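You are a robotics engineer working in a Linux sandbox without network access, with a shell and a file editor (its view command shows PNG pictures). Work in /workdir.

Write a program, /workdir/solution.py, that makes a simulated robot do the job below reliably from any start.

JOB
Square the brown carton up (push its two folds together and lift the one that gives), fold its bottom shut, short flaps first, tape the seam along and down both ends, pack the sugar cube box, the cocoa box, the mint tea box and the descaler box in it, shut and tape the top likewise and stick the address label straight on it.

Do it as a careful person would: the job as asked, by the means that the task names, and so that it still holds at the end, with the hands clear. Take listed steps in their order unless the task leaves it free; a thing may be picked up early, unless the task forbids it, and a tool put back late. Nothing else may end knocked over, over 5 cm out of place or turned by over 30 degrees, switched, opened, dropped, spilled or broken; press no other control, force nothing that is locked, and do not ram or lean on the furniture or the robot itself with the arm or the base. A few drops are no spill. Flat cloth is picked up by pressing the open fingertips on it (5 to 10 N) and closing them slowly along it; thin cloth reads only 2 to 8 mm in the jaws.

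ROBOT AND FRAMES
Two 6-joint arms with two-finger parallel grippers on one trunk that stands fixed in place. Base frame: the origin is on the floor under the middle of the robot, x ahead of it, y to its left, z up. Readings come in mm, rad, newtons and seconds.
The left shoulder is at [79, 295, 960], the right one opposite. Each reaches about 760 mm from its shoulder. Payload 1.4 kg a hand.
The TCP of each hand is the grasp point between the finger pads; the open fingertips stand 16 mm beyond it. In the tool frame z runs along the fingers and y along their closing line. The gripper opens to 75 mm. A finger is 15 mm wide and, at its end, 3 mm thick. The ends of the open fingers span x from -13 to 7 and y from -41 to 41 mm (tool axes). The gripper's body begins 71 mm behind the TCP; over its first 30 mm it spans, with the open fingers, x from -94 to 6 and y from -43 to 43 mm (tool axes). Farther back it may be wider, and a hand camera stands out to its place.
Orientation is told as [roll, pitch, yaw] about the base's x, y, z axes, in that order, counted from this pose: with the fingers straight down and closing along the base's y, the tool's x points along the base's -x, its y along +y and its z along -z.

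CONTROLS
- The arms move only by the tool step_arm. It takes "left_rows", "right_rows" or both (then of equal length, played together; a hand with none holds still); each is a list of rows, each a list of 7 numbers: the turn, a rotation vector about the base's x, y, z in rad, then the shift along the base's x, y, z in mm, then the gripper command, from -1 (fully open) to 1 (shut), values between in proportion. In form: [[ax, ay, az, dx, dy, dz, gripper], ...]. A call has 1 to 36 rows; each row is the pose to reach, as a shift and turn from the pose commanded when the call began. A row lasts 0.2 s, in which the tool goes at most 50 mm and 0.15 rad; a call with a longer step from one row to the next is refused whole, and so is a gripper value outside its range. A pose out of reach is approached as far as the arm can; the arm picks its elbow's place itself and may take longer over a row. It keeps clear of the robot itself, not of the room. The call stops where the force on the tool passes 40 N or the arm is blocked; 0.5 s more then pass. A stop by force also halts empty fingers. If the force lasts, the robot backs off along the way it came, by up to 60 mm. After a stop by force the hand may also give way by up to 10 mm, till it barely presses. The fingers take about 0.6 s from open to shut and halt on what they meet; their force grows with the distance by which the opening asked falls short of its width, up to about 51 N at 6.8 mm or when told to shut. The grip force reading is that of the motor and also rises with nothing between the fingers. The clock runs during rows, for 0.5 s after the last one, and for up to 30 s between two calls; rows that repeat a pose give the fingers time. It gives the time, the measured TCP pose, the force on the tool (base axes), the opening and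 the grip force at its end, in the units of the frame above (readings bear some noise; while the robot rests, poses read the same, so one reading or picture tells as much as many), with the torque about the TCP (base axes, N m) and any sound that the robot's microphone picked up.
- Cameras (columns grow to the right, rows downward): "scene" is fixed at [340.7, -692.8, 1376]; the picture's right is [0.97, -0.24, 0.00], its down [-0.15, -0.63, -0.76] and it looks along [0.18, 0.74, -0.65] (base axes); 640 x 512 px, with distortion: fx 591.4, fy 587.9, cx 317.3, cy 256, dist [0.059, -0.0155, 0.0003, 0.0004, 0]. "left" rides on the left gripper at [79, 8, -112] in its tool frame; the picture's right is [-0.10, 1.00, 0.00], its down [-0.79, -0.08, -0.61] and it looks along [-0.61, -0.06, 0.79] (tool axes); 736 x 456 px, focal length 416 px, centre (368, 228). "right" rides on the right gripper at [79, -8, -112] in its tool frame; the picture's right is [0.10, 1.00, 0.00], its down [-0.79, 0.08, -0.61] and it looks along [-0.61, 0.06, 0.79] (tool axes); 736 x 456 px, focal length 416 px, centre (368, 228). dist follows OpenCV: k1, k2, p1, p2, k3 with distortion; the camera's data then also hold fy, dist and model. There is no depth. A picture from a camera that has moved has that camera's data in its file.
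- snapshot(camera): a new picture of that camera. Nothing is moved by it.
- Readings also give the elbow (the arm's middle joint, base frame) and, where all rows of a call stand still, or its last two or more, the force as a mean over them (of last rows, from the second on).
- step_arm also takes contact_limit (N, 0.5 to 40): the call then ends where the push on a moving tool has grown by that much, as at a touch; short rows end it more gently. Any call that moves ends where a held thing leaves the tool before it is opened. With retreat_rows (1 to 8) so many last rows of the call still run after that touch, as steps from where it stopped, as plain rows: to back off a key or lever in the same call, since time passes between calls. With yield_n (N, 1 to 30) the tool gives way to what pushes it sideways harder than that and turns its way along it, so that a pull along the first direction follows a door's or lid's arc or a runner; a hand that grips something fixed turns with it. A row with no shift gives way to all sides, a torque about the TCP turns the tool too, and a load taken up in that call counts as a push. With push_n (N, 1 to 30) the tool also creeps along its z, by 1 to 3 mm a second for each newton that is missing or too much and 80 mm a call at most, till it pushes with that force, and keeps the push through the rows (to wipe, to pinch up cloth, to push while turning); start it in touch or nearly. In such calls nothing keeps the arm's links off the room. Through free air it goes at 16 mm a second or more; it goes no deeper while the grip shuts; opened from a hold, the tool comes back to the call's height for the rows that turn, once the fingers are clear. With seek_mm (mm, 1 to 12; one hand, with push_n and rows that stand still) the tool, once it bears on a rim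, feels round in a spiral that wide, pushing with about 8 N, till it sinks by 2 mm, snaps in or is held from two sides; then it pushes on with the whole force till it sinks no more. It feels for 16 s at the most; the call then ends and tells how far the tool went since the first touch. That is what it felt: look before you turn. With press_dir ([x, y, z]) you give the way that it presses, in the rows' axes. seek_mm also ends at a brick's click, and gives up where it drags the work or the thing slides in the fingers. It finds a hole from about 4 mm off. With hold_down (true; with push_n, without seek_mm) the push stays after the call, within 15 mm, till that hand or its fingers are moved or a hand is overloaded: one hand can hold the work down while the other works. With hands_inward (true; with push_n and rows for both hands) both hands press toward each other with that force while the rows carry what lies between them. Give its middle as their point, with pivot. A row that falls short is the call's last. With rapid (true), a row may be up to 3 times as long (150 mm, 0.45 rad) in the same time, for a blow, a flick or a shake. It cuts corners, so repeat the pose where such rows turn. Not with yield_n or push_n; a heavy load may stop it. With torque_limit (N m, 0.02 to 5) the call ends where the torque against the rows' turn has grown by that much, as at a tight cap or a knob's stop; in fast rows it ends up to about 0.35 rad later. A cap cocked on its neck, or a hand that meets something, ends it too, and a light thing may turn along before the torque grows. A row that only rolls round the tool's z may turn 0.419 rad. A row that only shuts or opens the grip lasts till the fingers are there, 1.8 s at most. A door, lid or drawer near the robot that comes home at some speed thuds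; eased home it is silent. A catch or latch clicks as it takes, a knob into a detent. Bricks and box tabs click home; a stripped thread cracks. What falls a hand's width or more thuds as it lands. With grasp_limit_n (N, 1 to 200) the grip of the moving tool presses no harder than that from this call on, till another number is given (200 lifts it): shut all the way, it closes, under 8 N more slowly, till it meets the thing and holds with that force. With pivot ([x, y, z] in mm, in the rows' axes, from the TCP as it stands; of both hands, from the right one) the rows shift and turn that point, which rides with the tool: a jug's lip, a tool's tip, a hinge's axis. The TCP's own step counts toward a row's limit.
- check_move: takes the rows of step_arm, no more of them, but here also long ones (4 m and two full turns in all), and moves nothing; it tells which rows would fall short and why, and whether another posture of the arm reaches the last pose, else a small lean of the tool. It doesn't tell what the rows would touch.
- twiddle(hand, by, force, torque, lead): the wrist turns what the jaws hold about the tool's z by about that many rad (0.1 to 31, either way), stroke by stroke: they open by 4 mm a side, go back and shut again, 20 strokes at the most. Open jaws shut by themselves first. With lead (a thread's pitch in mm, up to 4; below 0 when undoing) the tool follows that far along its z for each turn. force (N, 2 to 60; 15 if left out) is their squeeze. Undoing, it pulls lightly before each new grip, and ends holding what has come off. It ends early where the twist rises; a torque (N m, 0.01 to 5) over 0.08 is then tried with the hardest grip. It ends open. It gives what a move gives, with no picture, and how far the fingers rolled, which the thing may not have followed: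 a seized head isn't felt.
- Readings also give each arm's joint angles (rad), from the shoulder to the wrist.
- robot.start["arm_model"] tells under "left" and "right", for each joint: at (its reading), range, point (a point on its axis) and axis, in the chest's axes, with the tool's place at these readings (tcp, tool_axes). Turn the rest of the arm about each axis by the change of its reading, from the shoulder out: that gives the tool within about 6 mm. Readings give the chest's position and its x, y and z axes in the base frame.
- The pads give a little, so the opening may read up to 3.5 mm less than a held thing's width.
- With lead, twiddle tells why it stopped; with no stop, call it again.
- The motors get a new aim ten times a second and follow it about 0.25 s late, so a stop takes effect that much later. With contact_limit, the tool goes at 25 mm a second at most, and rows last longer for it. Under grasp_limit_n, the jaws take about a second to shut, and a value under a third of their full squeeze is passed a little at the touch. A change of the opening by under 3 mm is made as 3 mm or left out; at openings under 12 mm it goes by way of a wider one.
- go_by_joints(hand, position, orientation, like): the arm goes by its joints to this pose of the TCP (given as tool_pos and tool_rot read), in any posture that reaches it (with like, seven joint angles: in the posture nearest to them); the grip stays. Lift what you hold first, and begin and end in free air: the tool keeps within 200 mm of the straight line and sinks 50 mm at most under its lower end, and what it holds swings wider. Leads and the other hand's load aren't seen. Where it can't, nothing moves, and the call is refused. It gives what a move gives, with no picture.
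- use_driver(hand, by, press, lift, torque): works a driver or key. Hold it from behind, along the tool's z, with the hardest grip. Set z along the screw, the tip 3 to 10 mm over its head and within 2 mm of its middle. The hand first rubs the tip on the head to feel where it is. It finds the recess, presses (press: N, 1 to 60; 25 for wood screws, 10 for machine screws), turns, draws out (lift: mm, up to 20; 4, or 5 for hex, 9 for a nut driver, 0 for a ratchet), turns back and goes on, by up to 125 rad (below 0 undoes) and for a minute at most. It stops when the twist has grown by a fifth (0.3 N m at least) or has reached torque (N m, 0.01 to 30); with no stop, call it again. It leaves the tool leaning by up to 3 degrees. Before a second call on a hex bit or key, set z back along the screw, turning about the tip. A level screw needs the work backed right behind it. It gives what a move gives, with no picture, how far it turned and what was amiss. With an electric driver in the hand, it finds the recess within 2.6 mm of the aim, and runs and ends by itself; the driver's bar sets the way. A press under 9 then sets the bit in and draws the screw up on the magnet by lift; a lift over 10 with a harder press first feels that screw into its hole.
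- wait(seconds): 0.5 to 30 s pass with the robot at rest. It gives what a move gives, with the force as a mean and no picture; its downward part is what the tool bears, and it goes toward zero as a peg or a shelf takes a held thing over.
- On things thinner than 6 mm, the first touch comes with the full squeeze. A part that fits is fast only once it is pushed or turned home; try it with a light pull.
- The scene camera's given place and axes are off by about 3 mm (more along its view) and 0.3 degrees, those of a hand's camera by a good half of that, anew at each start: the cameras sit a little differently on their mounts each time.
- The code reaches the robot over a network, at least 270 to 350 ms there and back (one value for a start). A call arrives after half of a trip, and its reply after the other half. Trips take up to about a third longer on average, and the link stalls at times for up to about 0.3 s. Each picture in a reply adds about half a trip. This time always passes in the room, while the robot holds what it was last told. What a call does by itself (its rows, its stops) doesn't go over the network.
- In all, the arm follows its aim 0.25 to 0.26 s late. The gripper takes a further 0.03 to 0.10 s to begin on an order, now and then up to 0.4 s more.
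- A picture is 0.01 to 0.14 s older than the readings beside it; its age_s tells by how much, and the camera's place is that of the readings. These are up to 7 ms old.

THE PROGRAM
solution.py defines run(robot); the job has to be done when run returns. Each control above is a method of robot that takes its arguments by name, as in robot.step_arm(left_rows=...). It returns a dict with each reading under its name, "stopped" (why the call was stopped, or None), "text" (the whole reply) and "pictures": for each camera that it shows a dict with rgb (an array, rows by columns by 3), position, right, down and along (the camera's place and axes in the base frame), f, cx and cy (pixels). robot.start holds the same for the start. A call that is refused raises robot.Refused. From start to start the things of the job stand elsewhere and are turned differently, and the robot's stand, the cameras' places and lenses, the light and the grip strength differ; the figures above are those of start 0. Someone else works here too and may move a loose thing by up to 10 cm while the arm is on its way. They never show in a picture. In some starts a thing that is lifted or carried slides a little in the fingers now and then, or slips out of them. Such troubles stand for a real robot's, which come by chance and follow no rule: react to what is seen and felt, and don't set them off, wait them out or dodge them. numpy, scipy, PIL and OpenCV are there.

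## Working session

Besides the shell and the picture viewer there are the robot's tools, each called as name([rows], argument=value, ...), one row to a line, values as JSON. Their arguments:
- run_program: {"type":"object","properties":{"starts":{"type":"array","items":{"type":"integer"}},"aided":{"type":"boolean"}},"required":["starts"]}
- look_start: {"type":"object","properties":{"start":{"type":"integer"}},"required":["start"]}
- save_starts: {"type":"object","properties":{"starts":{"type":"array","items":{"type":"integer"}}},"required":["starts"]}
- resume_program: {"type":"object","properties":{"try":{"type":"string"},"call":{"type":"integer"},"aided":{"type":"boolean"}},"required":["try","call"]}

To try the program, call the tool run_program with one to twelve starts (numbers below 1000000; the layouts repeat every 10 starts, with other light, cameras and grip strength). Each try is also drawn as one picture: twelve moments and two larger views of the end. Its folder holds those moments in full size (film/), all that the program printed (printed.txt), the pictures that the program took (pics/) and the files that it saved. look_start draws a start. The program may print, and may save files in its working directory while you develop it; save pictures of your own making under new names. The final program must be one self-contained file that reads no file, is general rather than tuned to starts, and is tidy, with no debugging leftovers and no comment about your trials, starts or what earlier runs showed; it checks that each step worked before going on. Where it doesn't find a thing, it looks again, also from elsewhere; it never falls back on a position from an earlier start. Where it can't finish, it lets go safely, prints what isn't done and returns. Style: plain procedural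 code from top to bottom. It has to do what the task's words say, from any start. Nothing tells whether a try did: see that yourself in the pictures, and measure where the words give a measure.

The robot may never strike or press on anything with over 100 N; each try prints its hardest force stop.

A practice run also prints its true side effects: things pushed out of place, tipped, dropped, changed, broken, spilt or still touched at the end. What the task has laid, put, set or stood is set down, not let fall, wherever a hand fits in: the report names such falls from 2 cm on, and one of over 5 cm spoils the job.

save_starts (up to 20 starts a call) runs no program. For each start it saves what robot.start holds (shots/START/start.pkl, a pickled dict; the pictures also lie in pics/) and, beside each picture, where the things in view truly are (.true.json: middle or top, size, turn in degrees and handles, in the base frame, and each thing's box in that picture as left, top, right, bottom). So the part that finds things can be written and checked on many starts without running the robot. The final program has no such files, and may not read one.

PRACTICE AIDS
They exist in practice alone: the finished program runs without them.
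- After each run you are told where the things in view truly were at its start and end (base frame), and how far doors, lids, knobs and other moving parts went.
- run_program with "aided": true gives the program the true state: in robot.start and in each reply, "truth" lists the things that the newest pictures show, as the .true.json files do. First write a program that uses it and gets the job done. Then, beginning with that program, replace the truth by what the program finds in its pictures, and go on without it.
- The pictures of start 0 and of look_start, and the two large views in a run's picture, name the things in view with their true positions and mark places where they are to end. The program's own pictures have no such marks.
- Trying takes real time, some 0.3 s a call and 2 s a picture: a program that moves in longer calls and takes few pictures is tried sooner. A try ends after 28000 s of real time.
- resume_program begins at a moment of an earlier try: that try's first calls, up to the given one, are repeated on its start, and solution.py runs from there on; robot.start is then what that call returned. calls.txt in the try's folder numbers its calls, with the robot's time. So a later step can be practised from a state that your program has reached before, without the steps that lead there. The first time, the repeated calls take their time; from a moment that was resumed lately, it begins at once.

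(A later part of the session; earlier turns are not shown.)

run_program(starts=[40,41,42,43,44,45,46,47,48,49], aided=true)

```text
start 40: the program ran to its end; ended at 1796 s after 680 calls; force stops 0; side effects: none; picture: runs/110_start40/film.png
truly, at the start (base frame, mm): brown carton middle [504.0, -58.0, 752.0], turned -106.0 degrees; sugar cube box middle [401.0, 209.0, 768.0], turned -18.0 degrees; brown carton inside top [461.0, -46.0, 828.0], turned -106.0 degrees; cocoa box middle [410.0, 299.0, 770.0], turned -9.0 degrees; mint tea box middle [548.0, 166.0, 770.0], turned -7.0 degrees; descaler box middle [545.0, 283.0, 765.0], turned -19.0 degrees; address label middle [659.0, 215.0, 825.0], turned -108.0 degrees; brown carton front bottom flap middle [418.0, -33.0, 752.0], turned to 0.0 degrees (shut 90.0, open 0.0); brown carton back bottom flap middle [376.0, -177.0, 761.0], turned to 0.0 degrees (shut 90.0, open 0.0); brown carton left bottom flap middle [431.0, -6.0, 758.0], turned to 0.0 degrees (shut 90.0, open 0.0); brown carton right bottom flap middle [372.0, -207.0, 754.0], turned to -0.0 degrees (shut 90.0, open 0.0); brown carton left wall middle [512.0, -29.0, 758.0], turned to 2.0 degrees (shut 90.0, open 0.0); brown carton back wall middle [462.0, -202.0, 761.0], turned to 178.0 degrees (shut 90.0, open 0.0); brown carton right wall middle [453.0, -231.0, 754.0], turned to 2.0 degrees (shut 90.0, open 0.0); brown carton left top flap middle [594.0, -53.0, 758.0], turned to 0.0 degrees (shut 90.0, open 0.0); brown carton front top flap middle [589.0, -83.0, 752.0], turned to 0.0 degrees (shut 90.0, open 0.0)
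truly, at the end (base frame, mm): brown carton middle [562.0, -24.0, 802.0], turned -38.0 degrees; address label middle [492.0, -115.0, 855.0], turned -127.0 degrees; teal t-shirt middle [488.0, 542.0, 799.0], its own corners (two of the hem, then the upper outer ends) [[495.0, 450.0, 758.0], [470.0, 553.0, 757.0], [612.0, 462.0, 767.0], [428.0, 475.0, 756.0]], the middle of its top edge [519.0, 651.0, 759.0], 12% lying open; kit crate middle [510.0, 551.0, 792.0], turned 0.0 degrees
truly, parts that move: brown carton front bottom flap turns from 90 (shut) to 0 (open) degrees: 0 at the start, -0.1 to 90.6 on the way, 90 at the end; brown carton back bottom flap turns from 90 (shut) to 0 (open) degrees: 0 at the start, 0 to 90.6 on the way, 90 at the end; brown carton left bottom flap turns from 90 (shut) to 0 (open) degrees: 0 at the start, 0 to 164.8 on the way, 89.7 at the end; brown carton right bottom flap turns from 90 (shut) to 0 (open) degrees: -0 at the start, -0 to 165.2 on the way, 89.7 at the end; brown carton left wall turns from 90 (shut) to 0 (open) degrees: 2 at the start, 2 to 135 on the way, 89.2 at the end; brown carton back wall turns from 90 (shut) to 0 (open) degrees: 178 at the start, 45 to 178 on the way, 90.8 at the end; brown carton right wall turns from 90 (shut) to 0 (open) degrees: 2 at the start, 2 to 135 on the way, 89.2 at the end; brown carton left top flap turns from 90 (shut) to 0 (open) degrees: 0 at the start, -120.3 to 132.1 on the way, 89.8 at the end
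Could not tape the seam: the tape did not run off in one piece.

start 41: the program ran to its end; ended at 957 s after 359 calls; force stops 0; side effects: none; picture: runs/110_start41/film.png
truly, at the start (base frame, mm): sugar cube box middle [404.0, 217.0, 768.0], turned -25.0 degrees; brown carton inside top [485.0, 19.0, 828.0], turned -111.0 degrees; cocoa box middle [395.0, 318.0, 770.0], turned 11.0 degrees; mint tea box middle [541.0, 225.0, 770.0], turned 28.0 degrees; descaler box middle [549.0, 333.0, 765.0], turned -4.0 degrees; address label middle [646.0, 282.0, 825.0], turned -89.0 degrees; brown carton back bottom flap middle [390.0, -106.0, 761.0], turned to 0.0 degrees (shut 90.0, open 0.0); brown carton right bottom flap middle [383.0, -135.0, 754.0], turned to -0.0 degrees (shut 90.0, open 0.0); brown carton front bottom flap middle [443.0, 34.0, 752.0], turned to 0.0 degrees (shut 90.0, open 0.0); brown carton left bottom flap middle [458.0, 61.0, 758.0], turned to 0.0 degrees (shut 90.0, open 0.0); brown carton back wall middle [473.0, -137.0, 761.0], turned to 178.0 degrees (shut 90.0, open 0.0); brown carton right wall middle [463.0, -166.0, 754.0], turned to 2.0 degrees (shut 90.0, open 0.0); brown carton left wall middle [537.0, 31.0, 758.0], turned to 2.0 degrees (shut 90.0, open 0.0); brown carton back top flap middle [556.0, -169.0, 761.0], turned to 0.0 degrees (shut 90.0, open 0.0); brown carton right top flap middle [542.0, -196.0, 754.0], turned to -0.0 degrees (shut 90.0, open 0.0); brown carton front top flap middle [610.0, -29.0, 752.0], turned to 0.0 degrees (shut 90.0, open 0.0)
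truly, at the end (base frame, mm): brown carton middle [449.0, -235.0, 752.0], turned -2.0 degrees; sugar cube box middle [404.0, 217.0, 768.0], turned -25.0 degrees; brown carton inside top [447.0, -280.0, 828.0], turned -2.0 degrees; cocoa box middle [395.0, 318.0, 770.0], turned 11.0 degrees; mint tea box middle [541.0, 225.0, 770.0], turned 28.0 degrees; descaler box middle [549.0, 333.0, 765.0], turned -4.0 degrees; address label middle [646.0, 282.0, 825.0], turned -89.0 degrees; teal t-shirt middle [488.0, 592.0, 799.0], its own corners (two of the hem, then the upper outer ends) [[495.0, 500.0, 758.0], [470.0, 603.0, 757.0], [612.0, 512.0, 767.0], [428.0, 525.0, 756.0]], the middle of its top edge [519.0, 701.0, 759.0], 12% lying open; brown carton left bottom flap middle [382.0, -273.0, 827.0], turned to 98.9 degrees (shut 90.0, open 0.0); brown carton back bottom flap middle [454.0, -286.0, 867.0], turned to 90.5 degrees (shut 90.0, open 0.0); brown carton left wall middle [346.0, -231.0, 829.0], turned to 87.4 degrees (shut 90.0, open 0.0); kit crate middle [510.0, 601.0, 792.0], turned 0.0 degrees; brown carton back wall middle [456.0, -235.0, 905.0], turned to 92.6 degrees (shut 90.0, open 0.0); brown carton front bottom flap middle [447.0, -285.0, 790.0], turned to 90.5 degrees (shut 90.0, open 0.0); red tape gun middle [509.0, -394.0, 779.0], turned 49.0 degrees; brown carton right bottom flap middle [520.0, -279.0, 830.0], turned to 98.6 degrees (shut 90.0, open 0.0)
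truly, parts that move: brown carton back bottom flap turns from 90 (shut) to 0 (open) degrees: 0 at the start, 0 to 90.5 on the way, 90.5 at the end; brown carton right bottom flap turns from 90 (shut) to 0 (open) degrees: -0 at the start, -0 to 163.2 on the way, 98.6 at the end; brown carton front bottom flap turns from 90 (shut) to 0 (open) degrees: 0 at the start, -0.8 to 90.6 on the way, 90.5 at the end; brown carton left bottom flap turns from 90 (shut) to 0 (open) degrees: 0 at the start, 0 to 164.7 on the way, 98.9 at the end; brown carton back wall turns from 90 (shut) to 0 (open) degrees: 178 at the start, 45 to 178 on the way, 92.6 at the end; brown carton right wall turns from 90 (shut) to 0 (open) degrees: 2 at the start, 2 to 135 on the way, 87.4 at the end; brown carton left wall turns from 90 (shut) to 0 (open) degrees: 2 at the start, 2 to 135 on the way, 87.4 at the end; brown carton back top flap turns from 90 (shut) to 0 (open) degrees: 0 at the start, -1.1 to 1.2 on the way, -1 at the end
Could not open the carton: the carton stayed flat.
Could not open the carton: the carton stayed flat.
Could not tape the seam: the carton is not to be seen.
Could not tape the seam: the carton is not to be seen.
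Could not tape the seam: the carton is not to be seen.
Could not tape the seam: the carton is not to be seen.

start 42: the program ran to its end; ended at 1598 s after 603 calls; force stops 0; side effects: none; picture: runs/110_start42/film.png
truly, at the start (base frame, mm): brown carton middle [455.0, 44.0, 752.0], turned -90.0 degrees; sugar cube box middle [360.0, 244.0, 768.0], turned 0.0 degrees; brown carton inside top [410.0, 44.0, 828.0], turned -90.0 degrees; cocoa box middle [360.0, 344.0, 770.0], turned 0.0 degrees; mint tea box middle [485.0, 244.0, 770.0], turned 0.0 degrees; descaler box middle [485.0, 344.0, 765.0], turned 0.0 degrees; address label middle [614.0, 269.0, 825.0], turned -90.0 degrees; brown carton front bottom flap middle [366.0, 44.0, 752.0], turned to 0.0 degrees (shut 90.0, open 0.0); brown carton left bottom flap middle [370.0, 74.0, 758.0], turned to 0.0 degrees (shut 90.0, open 0.0); brown carton back bottom flap middle [366.0, -106.0, 761.0], turned to 0.0 degrees (shut 90.0, open 0.0); brown carton right bottom flap middle [370.0, -136.0, 754.0], turned to -0.0 degrees (shut 90.0, open 0.0); brown carton left wall middle [455.0, 74.0, 758.0], turned to 2.0 degrees (shut 90.0, open 0.0); brown carton back wall middle [455.0, -106.0, 761.0], turned to 178.0 degrees (shut 90.0, open 0.0); brown carton right wall middle [455.0, -136.0, 754.0], turned to 2.0 degrees (shut 90.0, open 0.0); brown carton left top flap middle [540.0, 74.0, 758.0], turned to 0.0 degrees (shut 90.0, open 0.0); brown carton front top flap middle [544.0, 44.0, 752.0], turned to 0.0 degrees (shut 90.0, open 0.0)
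truly, at the end (base frame, mm): brown carton middle [574.0, -56.0, 802.0], turned -40.0 degrees; address label middle [501.0, -143.0, 855.0], turned -131.0 degrees; teal t-shirt middle [438.0, 592.0, 799.0], its own corners (two of the hem, then the upper outer ends) [[445.0, 500.0, 758.0], [420.0, 603.0, 757.0], [562.0, 512.0, 767.0], [378.0, 525.0, 756.0]], the middle of its top edge [469.0, 701.0, 759.0], 12% lying open; kit crate middle [460.0, 601.0, 792.0], turned 0.0 degrees; red tape gun middle [476.0, -331.0, 779.0], turned -1.0 degrees
truly, parts that move: brown carton front bottom flap turns from 90 (shut) to 0 (open) degrees: 0 at the start, -0.5 to 90.7 on the way, 90 at the end; brown carton left bottom flap turns from 90 (shut) to 0 (open) degrees: 0 at the start, 0 to 164.7 on the way, 89.7 at the end; brown carton back bottom flap turns from 90 (shut) to 0 (open) degrees: 0 at the start, 0 to 90.7 on the way, 90 at the end; brown carton right bottom flap turns from 90 (shut) to 0 (open) degrees: -0 at the start, -0 to 100.2 on the way, 89.7 at the end; brown carton left wall turns from 90 (shut) to 0 (open) degrees: 2 at the start, 2 to 135 on the way, 89 at the end; brown carton back wall turns from 90 (shut) to 0 (open) degrees: 178 at the start, 45 to 178 on the way, 91 at the end; brown carton right wall turns from 90 (shut) to 0 (open) degrees: 2 at the start, 2 to 135 on the way, 89 at the end; brown carton left top flap turns from 90 (shut) to 0 (open) degrees: 0 at the start, -117.7 to 132.1 on the way, 89.8 at the end
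solution.py:1315: UserWarning: Optimal rotation is not uniquely or poorly defined for the given sets of vectors.
  A=P[idx]; B=np.array([t[keys[i]]['centre'] for i in idx]); R,_=Rotation.align_vectors(B-B.mean(0),A-A.mean(0))
Could not pack the mint tea box: a move was cut short (out of reach).

start 43: the program ran to its end; ended at 1890 s after 720 calls; force stops 0; side effects: none; picture: runs/110_start43/film.png
truly, at the start (base frame, mm): brown carton middle [481.0, -40.0, 752.0], turned -99.0 degrees; sugar cube box middle [356.0, 161.0, 768.0], turned -14.0 degrees; brown carton inside top [437.0, -33.0, 828.0], turned -99.0 degrees; cocoa box middle [366.0, 269.0, 770.0], turned -18.0 degrees; mint tea box middle [470.0, 143.0, 770.0], turned -1.0 degrees; descaler box middle [480.0, 221.0, 765.0], turned 7.0 degrees; address label middle [599.0, 174.0, 825.0], turned -95.0 degrees; brown carton front bottom flap middle [393.0, -27.0, 752.0], turned to 0.0 degrees (shut 90.0, open 0.0); brown carton back bottom flap middle [370.0, -175.0, 761.0], turned to 0.0 degrees (shut 90.0, open 0.0); brown carton left bottom flap middle [401.0, 3.0, 758.0], turned to 0.0 degrees (shut 90.0, open 0.0); brown carton right bottom flap middle [370.0, -205.0, 754.0], turned to -0.0 degrees (shut 90.0, open 0.0); brown carton left wall middle [485.0, -10.0, 758.0], turned to 2.0 degrees (shut 90.0, open 0.0); brown carton back wall middle [458.0, -188.0, 761.0], turned to 178.0 degrees (shut 90.0, open 0.0); brown carton right wall middle [454.0, -218.0, 754.0], turned to 2.0 degrees (shut 90.0, open 0.0); brown carton left top flap middle [569.0, -23.0, 758.0], turned to 0.0 degrees (shut 90.0, open 0.0); brown carton front top flap middle [569.0, -53.0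, 752.0], turned to 0.0 degrees (shut 90.0, open 0.0)
truly, at the end (base frame, mm): brown carton middle [540.0, -50.0, 802.0], turned -44.0 degrees; address label middle [463.0, -134.0, 855.0], turned -134.0 degrees; teal t-shirt middle [438.0, 492.0, 799.0], its own corners (two of the hem, then the upper outer ends) [[445.0, 400.0, 758.0], [420.0, 503.0, 757.0], [561.0, 412.0, 767.0], [378.0, 425.0, 756.0]], the middle of its top edge [469.0, 601.0, 759.0], 12% lying open; kit crate middle [460.0, 501.0, 792.0], turned 0.0 degrees; red tape gun middle [477.0, -418.0, 779.0], turned 5.0 degrees; brown carton back wall middle [434.0, -161.0, 802.0], turned to 90.7 degrees (shut 90.0, open 0.0); brown carton back top flap middle [460.0, -134.0, 853.0], turned to 90.0 degrees (shut 90.0, open 0.0)
truly, parts that move: brown carton front bottom flap turns from 90 (shut) to 0 (open) degrees: 0 at the start, -4.2 to 90.5 on the way, 90 at the end; brown carton back bottom flap turns from 90 (shut) to 0 (open) degrees: 0 at the start, -1.5 to 90.6 on the way, 90 at the end; brown carton left bottom flap turns from 90 (shut) to 0 (open) degrees: 0 at the start, 0 to 157.8 on the way, 89.7 at the end; brown carton right bottom flap turns from 90 (shut) to 0 (open) degrees: -0 at the start, -0 to 165.4 on the way, 89.7 at the end; brown carton left wall turns from 90 (shut) to 0 (open) degrees: 2 at the start, 2 to 135 on the way, 89.3 at the end; brown carton back wall turns from 90 (shut) to 0 (open) degrees: 178 at the start, 45 to 178 on the way, 90.7 at the end; brown carton right wall turns from 90 (shut) to 0 (open) degrees: 2 at the start, 2 to 135 on the way, 89.3 at the end; brown carton left top flap turns from 90 (shut) to 0 (open) degrees: 0 at the start, -115.9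 to 132.1 on the way, 90 at the end
Could not splay the short top flaps: a move was cut short (out of reach).
Could not pack the sugar cube box: the sugar cube box is not where it was.

start 44: the program ran to its end; ended at 337 s after 149 calls; force stops 0; side effects: none; picture: runs/110_start44/film.png
truly, at the start (base frame, mm): brown carton middle [405.0, -56.0, 752.0], turned -90.0 degrees; sugar cube box middle [310.0, 144.0, 768.0], turned 0.0 degrees; brown carton inside top [360.0, -56.0, 828.0], turned -90.0 degrees; cocoa box middle [310.0, 244.0, 770.0], turned 0.0 degrees; mint tea box middle [435.0, 144.0, 770.0], turned 0.0 degrees; descaler box middle [435.0, 244.0, 765.0], turned 0.0 degrees; address label middle [564.0, 169.0, 825.0], turned -90.0 degrees; brown carton front bottom flap middle [316.0, -56.0, 752.0], turned to 0.0 degrees (shut 90.0, open 0.0); brown carton left bottom flap middle [320.0, -26.0, 758.0], turned to 0.0 degrees (shut 90.0, open 0.0); brown carton back bottom flap middle [316.0, -206.0, 761.0], turned to 0.0 degrees (shut 90.0, open 0.0); brown carton left wall middle [405.0, -26.0, 758.0], turned to 2.0 degrees (shut 90.0, open 0.0); brown carton back wall middle [405.0, -206.0, 761.0], turned to 178.0 degrees (shut 90.0, open 0.0); brown carton right bottom flap middle [320.0, -236.0, 754.0], turned to -0.0 degrees (shut 90.0, open 0.0); brown carton right wall middle [405.0, -236.0, 754.0], turned to 2.0 degrees (shut 90.0, open 0.0); brown carton left top flap middle [490.0, -26.0, 758.0], turned to 0.0 degrees (shut 90.0, open 0.0); brown carton front top flap middle [494.0, -56.0, 752.0], turned to 0.0 degrees (shut 90.0, open 0.0)
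truly, at the end (base frame, mm): brown carton middle [404.0, -44.0, 752.0], turned -90.0 degrees; sugar cube box middle [310.0, 144.0, 768.0], turned 0.0 degrees; brown carton inside top [360.0, -44.0, 828.0], turned -90.0 degrees; cocoa box middle [310.0, 244.0, 770.0], turned 0.0 degrees; mint tea box middle [435.0, 144.0, 770.0], turned 0.0 degrees; descaler box middle [435.0, 244.0, 765.0], turned 0.0 degrees; address label middle [564.0, 169.0, 825.0], turned -90.0 degrees; teal t-shirt middle [388.0, 492.0, 799.0], its own corners (two of the hem, then the upper outer ends) [[395.0, 400.0, 758.0], [370.0, 503.0, 757.0], [511.0, 412.0, 767.0], [328.0, 425.0, 756.0]], the middle of its top edge [419.0, 601.0, 759.0], 12% lying open; kit crate middle [410.0, 501.0, 792.0], turned 0.0 degrees; brown carton right bottom flap middle [318.0, -224.0, 754.0], turned to -0.0 degrees (shut 90.0, open 0.0); red tape gun middle [429.0, -431.0, 779.0], turned 0.0 degrees; brown carton back bottom flap middle [315.0, -194.0, 761.0], turned to 0.0 degrees (shut 90.0, open 0.0); brown carton right wall middle [403.0, -225.0, 754.0], turned to 2.0 degrees (shut 90.0, open 0.0); brown carton back wall middle [403.0, -194.0, 761.0], turned to 178.0 degrees (shut 90.0, open 0.0)
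truly, parts that move: brown carton front bottom flap turns from 90 (shut) to 0 (open) degrees: 0 at the start, 0 to 0 on the way, 0 at the end; brown carton left bottom flap turns from 90 (shut) to 0 (open) degrees: 0 at the start, 0 to 0 on the way, 0 at the end; brown carton back bottom flap turns from 90 (shut) to 0 (open) degrees: 0 at the start, 0 to 0 on the way, 0 at the end; brown carton left wall turns from 90 (shut) to 0 (open) degrees: 2 at the start, 2 to 2 on the way, 2 at the end; brown carton back wall turns from 90 (shut) to 0 (open) degrees: 178 at the start, 178 to 178 on the way, 178 at the end; brown carton right bottom flap turns from 90 (shut) to 0 (open) degrees: -0 at the start, -0 to -0 on the way, -0 at the end; brown carton right wall turns from 90 (shut) to 0 (open) degrees: 2 at the start, 2 to 2 on the way, 2 at the end; brown carton left top flap turns from 90 (shut) to 0 (open) degrees: 0 at the start, 0 to 0 on the way, 0 at the end
Could not open the carton: the carton stayed flat.
Could not open the carton: the carton stayed flat.
Could not open the carton: the carton stayed flat.
Could not open the carton: the carton stayed flat.

start 45: the program ran to its end; ended at 360 s after 165 calls; force stops 0; side effects: none; picture: runs/110_start45/film.png
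truly, at the start (base frame, mm): brown carton middle [508.0, -119.0, 752.0], turned -74.0 degrees; sugar cube box middle [424.0, 153.0, 768.0], turned 20.0 degrees; brown carton inside top [465.0, -131.0, 828.0], turned -74.0 degrees; cocoa box middle [412.0, 259.0, 770.0], turned -13.0 degrees; mint tea box middle [537.0, 156.0, 770.0], turned -15.0 degrees; descaler box middle [534.0, 264.0, 765.0], turned -2.0 degrees; address label middle [668.0, 182.0, 825.0], turned -69.0 degrees; brown carton left bottom flap middle [418.0, -113.0, 758.0], turned to 0.0 degrees (shut 90.0, open 0.0); brown carton front bottom flap middle [423.0, -143.0, 752.0], turned to 0.0 degrees (shut 90.0, open 0.0); teal t-shirt middle [488.0, 492.0, 799.0], its own corners (two of the hem, then the upper outer ends) [[495.0, 400.0, 758.0], [470.0, 503.0, 757.0], [611.0, 412.0, 767.0], [428.0, 425.0, 756.0]], the middle of its top edge [519.0, 601.0, 759.0], 12% lying open; brown carton left wall middle [500.0, -90.0, 758.0], turned to 2.0 degrees (shut 90.0, open 0.0); kit crate middle [510.0, 501.0, 792.0], turned 0.0 degrees; brown carton back bottom flap middle [464.0, -287.0, 761.0], turned to 0.0 degrees (shut 90.0, open 0.0); brown carton left top flap middle [582.0, -66.0, 758.0], turned to 0.0 degrees (shut 90.0, open 0.0); brown carton front top flap middle [594.0, -94.0, 752.0], turned to 0.0 degrees (shut 90.0, open 0.0); brown carton back wall middle [550.0, -263.0, 761.0], turned to 178.0 degrees (shut 90.0, open 0.0)
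truly, at the end (base frame, mm): brown carton middle [535.0, -112.0, 752.0], turned -98.0 degrees; sugar cube box middle [424.0, 153.0, 768.0], turned 20.0 degrees; brown carton inside top [490.0, -106.0, 828.0], turned -98.0 degrees; cocoa box middle [412.0, 259.0, 770.0], turned -13.0 degrees; mint tea box middle [537.0, 156.0, 770.0], turned -15.0 degrees; descaler box middle [534.0, 264.0, 765.0], turned -2.0 degrees; address label middle [668.0, 182.0, 825.0], turned -69.0 degrees; teal t-shirt middle [488.0, 492.0, 799.0], its own corners (two of the hem, then the upper outer ends) [[495.0, 400.0, 758.0], [470.0, 503.0, 757.0], [611.0, 412.0, 767.0], [428.0, 425.0, 756.0]], the middle of its top edge [519.0, 601.0, 759.0], 12% lying open; kit crate middle [510.0, 501.0, 792.0], turned 0.0 degrees; red tape gun middle [500.0, -468.0, 779.0], turned 5.0 degrees; brown carton right bottom flap middle [426.0, -279.0, 754.0], turned to -0.0 degrees (shut 90.0, open 0.0); brown carton back bottom flap middle [426.0, -249.0, 761.0], turned to 0.0 degrees (shut 90.0, open 0.0); brown carton right wall middle [510.0, -291.0, 754.0], turned to 2.0 degrees (shut 90.0, open 0.0)
truly, parts that move: brown carton left bottom flap turns from 90 (shut) to 0 (open) degrees: 0 at the start, 0 to 0 on the way, 0 at the end; brown carton front bottom flap turns from 90 (shut) to 0 (open) degrees: 0 at the start, 0 to 0 on the way, 0 at the end; brown carton left wall turns from 90 (shut) to 0 (open) degrees: 2 at the start, 2 to 2 on the way, 2 at the end; brown carton back bottom flap turns from 90 (shut) to 0 (open) degrees: 0 at the start, 0 to 0 on the way, 0 at the end; brown carton left top flap turns from 90 (shut) to 0 (open) degrees: 0 at the start, 0 to 0 on the way,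 -0 at the end; brown carton front top flap turns from 90 (shut) to 0 (open) degrees: 0 at the start, 0 to 0.4 on the way, 0.4 at the end; brown carton back wall turns from 90 (shut) to 0 (open) degrees: 178 at the start, 178 to 178 on the way, 178 at the end; brown carton right bottom flap turns from 90 (shut) to 0 (open) degrees: -0 at the start, -0 to -0 on the way, -0 at the end
Could not open the carton: the carton stayed flat.
Could not open the carton: a move was cut short (stopped in row 11 (left hand): the arm was blocked (hand on something outside); the commanded pose is now the measured one).
Could not open the carton: a move was cut short (stopped in row 12 (left hand): the arm was blocked (hand on something outside); the commanded pose is now the measured one).
Could not open the carton: a move was cut short (stopped in row 13 (left hand): the arm was blocked (hand on something outside); the commanded pose is now the measured one).

start 46: the program ran to its end; ended at 1683 s after 632 calls; force stops 0; side effects: none; picture: runs/110_start46/film.png
truly, at the start (base frame, mm): brown carton middle [404.0, -16.0, 752.0], turned -71.0 degrees; sugar cube box middle [374.0, 192.0, 768.0], turned -26.0 degrees; brown carton inside top [362.0, -31.0, 828.0], turned -71.0 degrees; cocoa box middle [349.0, 291.0, 770.0], turned 20.0 degrees; mint tea box middle [482.0, 179.0, 770.0], turned -5.0 degrees; descaler box middle [480.0, 288.0, 765.0], turned -7.0 degrees; address label middle [618.0, 214.0, 825.0], turned -84.0 degrees; brown carton left bottom flap middle [314.0, -16.0, 758.0], turned to 0.0 degrees (shut 90.0, open 0.0); brown carton front bottom flap middle [320.0, -46.0, 752.0], turned to 0.0 degrees (shut 90.0, open 0.0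); brown carton left wall middle [394.0, 12.0, 758.0], turned to 2.0 degrees (shut 90.0, open 0.0); brown carton back bottom flap middle [370.0, -187.0, 761.0], turned to 0.0 degrees (shut 90.0, open 0.0); brown carton left top flap middle [474.0, 41.0, 758.0], turned to 0.0 degrees (shut 90.0, open 0.0); brown carton front top flap middle [488.0, 13.0, 752.0], turned to 0.0 degrees (shut 90.0, open 0.0); brown carton back wall middle [454.0, -157.0, 761.0], turned to 178.0 degrees (shut 90.0, open 0.0); brown carton right bottom flap middle [384.0, -214.0, 754.0], turned to -0.0 degrees (shut 90.0, open 0.0); brown carton right wall middle [464.0, -186.0, 754.0], turned to 2.0 degrees (shut 90.0, open 0.0)
truly, at the end (base frame, mm): brown carton middle [568.0, -56.0, 802.0], turned -39.0 degrees; address label middle [497.0, -143.0, 855.0], turned -128.0 degrees; teal t-shirt middle [438.0, 542.0, 799.0], its own corners (two of the hem, then the upper outer ends) [[445.0, 450.0, 758.0], [420.0, 553.0, 757.0], [562.0, 462.0, 767.0], [378.0, 475.0, 756.0]], the middle of its top edge [469.0, 651.0, 759.0], 12% lying open; kit crate middle [460.0, 551.0, 792.0], turned 0.0 degrees; red tape gun middle [473.0, -392.0, 779.0], turned -1.0 degrees
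truly, parts that move: brown carton left bottom flap turns from 90 (shut) to 0 (open) degrees: 0 at the start, 0 to 164.1 on the way, 89.7 at the end; brown carton front bottom flap turns from 90 (shut) to 0 (open) degrees: 0 at the start, -0.9 to 90.7 on the way, 90 at the end; brown carton left wall turns from 90 (shut) to 0 (open) degrees: 2 at the start, 2 to 135 on the way, 89 at the end; brown carton back bottom flap turns from 90 (shut) to 0 (open) degrees: 0 at the start, 0 to 90.7 on the way, 90 at the end; brown carton left top flap turns from 90 (shut) to 0 (open) degrees: 0 at the start, -118.4 to 132.1 on the way, 89.8 at the end; brown carton front top flap turns from 90 (shut) to 0 (open) degrees: 0 at the start, -0.1 to 90.3 on the way, 90.1 at the end; brown carton back wall turns from 90 (shut) to 0 (open) degrees: 178 at the start, 45 to 178 on the way, 91 at the end; brown carton right bottom flap turns from 90 (shut) to 0 (open) degrees: -0 at the start, -0 to 101.1 on the way, 89.7 at the end

start 47: the program ran to its end; ended at 1991 s after 768 calls; force stops 0; side effects: none; picture: runs/110_start47/film.png
truly, at the start (base frame, mm): brown carton middle [528.0, -33.0, 752.0], turned -98.0 degrees; sugar cube box middle [405.0, 127.0, 768.0], turned 2.0 degrees; brown carton inside top [484.0, -27.0, 828.0], turned -98.0 degrees; cocoa box middle [400.0, 220.0, 770.0], turned -14.0 degrees; mint tea box middle [521.0, 132.0, 770.0], turned -21.0 degrees; descaler box middle [527.0, 240.0, 765.0], turned 16.0 degrees; address label middle [688.0, 152.0, 825.0], turned -100.0 degrees; brown carton back bottom flap middle [419.0, -169.0, 761.0], turned to 0.0 degrees (shut 90.0, open 0.0); brown carton right bottom flap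 middle [418.0, -199.0, 754.0], turned to -0.0 degrees (shut 90.0, open 0.0); brown carton front bottom flap middle [440.0, -20.0, 752.0], turned to 0.0 degrees (shut 90.0, open 0.0); brown carton left bottom flap middle [448.0, 9.0, 758.0], turned to 0.0 degrees (shut 90.0, open 0.0); brown carton back wall middle [506.0, -181.0, 761.0], turned to 178.0 degrees (shut 90.0, open 0.0); brown carton right wall middle [502.0, -211.0, 754.0], turned to 2.0 degrees (shut 90.0, open 0.0); brown carton left wall middle [532.0, -3.0, 758.0], turned to 2.0 degrees (shut 90.0, open 0.0); brown carton back top flap middle [594.0, -194.0, 761.0], turned to 0.0 degrees (shut 90.0, open 0.0); brown carton right top flap middle [586.0, -223.0, 754.0], turned to -0.0 degrees (shut 90.0, open 0.0)
truly, at the end (base frame, mm): brown carton middle [576.0, -26.0, 802.0], turned -39.0 degrees; sugar cube box middle [468.0, -90.0, 775.0], turned -41.0 degrees; cocoa box middle [513.0, -41.0, 777.0], turned -40.0 degrees; mint tea box middle [587.0, -89.0, 777.0], turned -42.0 degrees; descaler box middle [542.0, -145.0, 772.0], turned -42.0 degrees; address label middle [688.0, 152.0, 825.0], turned -100.0 degrees; teal t-shirt middle [488.0, 492.0, 799.0], its own corners (two of the hem, then the upper outer ends) [[495.0, 400.0, 758.0], [470.0, 503.0, 757.0], [611.0, 412.0, 767.0], [428.0, 425.0, 756.0]], the middle of its top edge [519.0, 601.0, 759.0], 12% lying open; kit crate middle [510.0, 501.0, 792.0], turned 0.0 degrees; red tape gun middle [521.0, -478.0, 779.0], turned 43.0 degrees
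truly, parts that move: brown carton back bottom flap turns from 90 (shut) to 0 (open) degrees: 0 at the start, -1.5 to 90.6 on the way, 90 at the end; brown carton right bottom flap turns from 90 (shut) to 0 (open) degrees: -0 at the start, -0 to 165.9 on the way, 89.7 at the end; brown carton front bottom flap turns from 90 (shut) to 0 (open) degrees: 0 at the start, -1.5 to 90.5 on the way, 90 at the end; brown carton left bottom flap turns from 90 (shut) to 0 (open) degrees: 0 at the start, 0 to 162.1 on the way, 89.7 at the end; brown carton back wall turns from 90 (shut) to 0 (open) degrees: 178 at the start, 45 to 178 on the way, 90.8 at the end; brown carton right wall turns from 90 (shut) to 0 (open) degrees: 2 at the start, 2 to 135 on the way, 89.2 at the end; brown carton left wall turns from 90 (shut) to 0 (open) degrees: 2 at the start, 2 to 135 on the way, 89.2 at the end; brown carton back top flap turns from 90 (shut) to 0 (open) degrees: 0 at the start, -2.4 to 90.3 on the way, 90 at the end
Could not tape the seam: the tape did not run off in one piece.
Could not tape the seam: the tape did not run off in one piece.
Could not tape the seam: the tape did not run off in one piece.
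Could not tape the seam: the roller does not go round an edge.

start 48: the program ran to its end; ended at 1348 s after 477 calls; force stops 0; side effects: none; picture: runs/110_start48/film.png
truly, at the start (base frame, mm): brown carton middle [417.0, -5.0, 752.0], turned -76.0 degrees; sugar cube box middle [326.0, 263.0, 768.0], turned -11.0 degrees; brown carton inside top [374.0, -16.0, 828.0], turned -76.0 degrees; cocoa box middle [288.0, 351.0, 770.0], turned 13.0 degrees; mint tea box middle [460.0, 238.0, 770.0], turned 13.0 degrees; descaler box middle [415.0, 369.0, 765.0], turned -14.0 degrees; address label middle [554.0, 250.0, 825.0], turned -87.0 degrees; brown carton left bottom flap middle [327.0, 3.0, 758.0], turned to 0.0 degrees (shut 90.0, open 0.0); brown carton front bottom flap middle [331.0, -27.0, 752.0], turned to 0.0 degrees (shut 90.0, open 0.0); brown carton left wall middle [410.0, 24.0, 758.0], turned to 2.0 degrees (shut 90.0, open 0.0); brown carton back bottom flap middle [368.0, -172.0, 761.0], turned to 0.0 degrees (shut 90.0, open 0.0); label feeder middle [580.0, 251.0, 787.0], turned -87.0 degrees; brown carton left top flap middle [492.0, 45.0, 758.0], turned to 0.0 degrees (shut 90.0, open 0.0); brown carton front top flap middle [503.0, 17.0, 752.0], turned to 0.0 degrees (shut 90.0, open 0.0); brown carton right bottom flap middle [379.0, -200.0, 754.0], turned to -0.0 degrees (shut 90.0, open 0.0); brown carton back wall middle [454.0, -150.0, 761.0], turned to 178.0 degrees (shut 90.0, open 0.0)
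truly, at the end (base frame, mm): brown carton middle [492.0, 3.0, 802.0], turned -62.0 degrees; sugar cube box middle [378.0, -13.0, 775.0], turned -63.0 degrees; brown carton inside top [424.0, -32.0, 758.0], turned -62.0 degrees; cocoa box middle [437.0, 17.0, 777.0], turned -62.0 degrees; mint tea box middle [481.0, -64.0, 777.0], turned -64.0 degrees; descaler box middle [416.0, -94.0, 772.0], turned -62.0 degrees; address label middle [554.0, 250.0, 825.0], turned -87.0 degrees; teal t-shirt middle [388.0, 592.0, 799.0], its own corners (two of the hem, then the upper outer ends) [[395.0, 500.0, 758.0], [370.0, 603.0, 757.0], [512.0, 512.0, 767.0], [328.0, 525.0, 756.0]], the middle of its top edge [419.0, 701.0, 759.0], 12% lying open; kit crate middle [410.0, 601.0, 792.0], turned 0.0 degrees; red tape gun middle [454.0, -403.0, 779.0], turned 43.0 degrees
truly, parts that move: brown carton left bottom flap turns from 90 (shut) to 0 (open) degrees: 0 at the start, 0 to 163.5 on the way, 89.7 at the end; brown carton front bottom flap turns from 90 (shut) to 0 (open) degrees: 0 at the start, 0 to 90.6 on the way, 90 at the end; brown carton left wall turns from 90 (shut) to 0 (open) degrees: 2 at the start, 2 to 135 on the way, 88 at the end; brown carton back bottom flap turns from 90 (shut) to 0 (open) degrees: 0 at the start, 0 to 90.6 on the way, 90 at the end; brown carton left top flap turns from 90 (shut) to 0 (open) degrees: 0 at the start, -118.5 to 132.1 on the way, 79.8 at the end; brown carton front top flap turns from 90 (shut) to 0 (open) degrees: 0 at the start, -1.7 to 1.4 on the way, -1.1 at the end; brown carton right bottom flap turns from 90 (shut) to 0 (open) degrees: -0 at the start, -0 to 163.6 on the way, 89.7 at the end; brown carton back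 wall turns from 90 (shut) to 0 (open) degrees: 178 at the start, 45 to 178 on the way, 92 at the end
Could not square the carton: the carton is not where it was.
Could not fold the far long flap: a pose is out of reach of the right arm.
Could not fold the far long flap: a pose is out of reach of the right arm.
Could not fold the far long flap: a pose is out of reach of the right arm.
Could not fold the far long flap: a pose is out of reach of the right arm.

start 49: the program ran to its end; ended at 1595 s after 601 calls; force stops 0; side effects: none; picture: runs/110_start49/film.png
truly, at the start (base frame, mm): brown carton middle [457.0, -44.0, 752.0], turned -97.0 degrees; sugar cube box middle [348.0, 178.0, 768.0], turned -21.0 degrees; brown carton inside top [412.0, -38.0, 828.0], turned -97.0 degrees; cocoa box middle [351.0, 279.0, 770.0], turned 5.0 degrees; mint tea box middle [507.0, 197.0, 770.0], turned -14.0 degrees; descaler box middle [509.0, 302.0, 765.0], turned 36.0 degrees; address label middle [631.0, 237.0, 825.0], turned -85.0 degrees; brown carton front bottom flap middle [368.0, -32.0, 752.0], turned to 0.0 degrees (shut 90.0, open 0.0); brown carton left bottom flap middle [376.0, -3.0, 758.0], turned to 0.0 degrees (shut 90.0, open 0.0); brown carton back bottom flap middle [349.0, -181.0, 761.0], turned to 0.0 degrees (shut 90.0, open 0.0); brown carton right bottom flap middle [349.0, -211.0, 754.0], turned to -0.0 degrees (shut 90.0, open 0.0); brown carton left wall middle [460.0, -14.0, 758.0], turned to 2.0 degrees (shut 90.0, open 0.0); brown carton back wall middle [437.0, -192.0, 761.0], turned to 178.0 degrees (shut 90.0, open 0.0); brown carton left top flap middle [545.0, -25.0, 758.0], turned to 0.0 degrees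 (shut 90.0, open 0.0); brown carton front top flap middle [545.0, -55.0, 752.0], turned to 0.0 degrees (shut 90.0, open 0.0); brown carton back top flap middle [525.0, -204.0, 761.0], turned to 0.0 degrees (shut 90.0, open 0.0)
truly, at the end (base frame, mm): brown carton middle [529.0, -122.0, 802.0], turned -50.0 degrees; sugar cube box middle [413.0, -158.0, 775.0], turned -53.0 degrees; brown carton inside top [471.0, -172.0, 758.0], turned -50.0 degrees; cocoa box middle [467.0, -116.0, 777.0], turned -52.0 degrees; mint tea box middle [531.0, -178.0, 777.0], turned -52.0 degrees; descaler box middle [475.0, -224.0, 772.0], turned -52.0 degrees; address label middle [631.0, 237.0, 825.0], turned -85.0 degrees; teal t-shirt middle [437.0, 543.0, 799.0], its own corners (two of the hem, then the upper outer ends) [[445.0, 450.0, 758.0], [419.0, 553.0, 757.0], [561.0, 462.0, 767.0], [378.0, 475.0, 756.0]], the middle of its top edge [469.0, 651.0, 759.0], 12% lying open; kit crate middle [460.0, 551.0, 792.0], turned 0.0 degrees; red tape gun middle [470.0, -439.0, 779.0], turned 46.0 degrees; brown carton back top flap middle [433.0, -206.0, 881.0], turned to 43.0 degrees (shut 90.0, open 0.0); brown carton back wall middle [413.0, -222.0, 802.0], turned to 90.7 degrees (shut 90.0, open 0.0)
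truly, parts that move: brown carton front bottom flap turns from 90 (shut) to 0 (open) degrees: 0 at the start, 0 to 90.6 on the way, 90 at the end; brown carton left bottom flap turns from 90 (shut) to 0 (open) degrees: 0 at the start, 0 to 162.8 on the way, 89.7 at the end; brown carton back bottom flap turns from 90 (shut) to 0 (open) degrees: 0 at the start, -0.3 to 90.5 on the way, 90 at the end; brown carton right bottom flap turns from 90 (shut) to 0 (open) degrees: -0 at the start, -0 to 163 on the way, 89.7 at the end; brown carton left wall turns from 90 (shut) to 0 (open) degrees: 2 at the start, 2 to 135 on the way, 89.3 at the end; brown carton back wall turns from 90 (shut) to 0 (open) degrees: 178 at the start, 45 to 178 on the way, 90.7 at the end; brown carton left top flap turns from 90 (shut) to 0 (open) degrees: 0 at the start, -116.1 to 132.1 on the way, 86.7 at the end; brown carton front top flap turns from 90 (shut) to 0 (open) degrees: 0 at the start, -0.2 to 76.9 on the way, 39.4 at the end
Could not tape the seam: a pose is out of reach of the left arm.
Could not tape the seam: a pose is out of reach of the left arm.
Could not tape the seam: a pose is out of reach of the left arm.
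Could not tape the seam: a pose is out of reach of the left arm.
```

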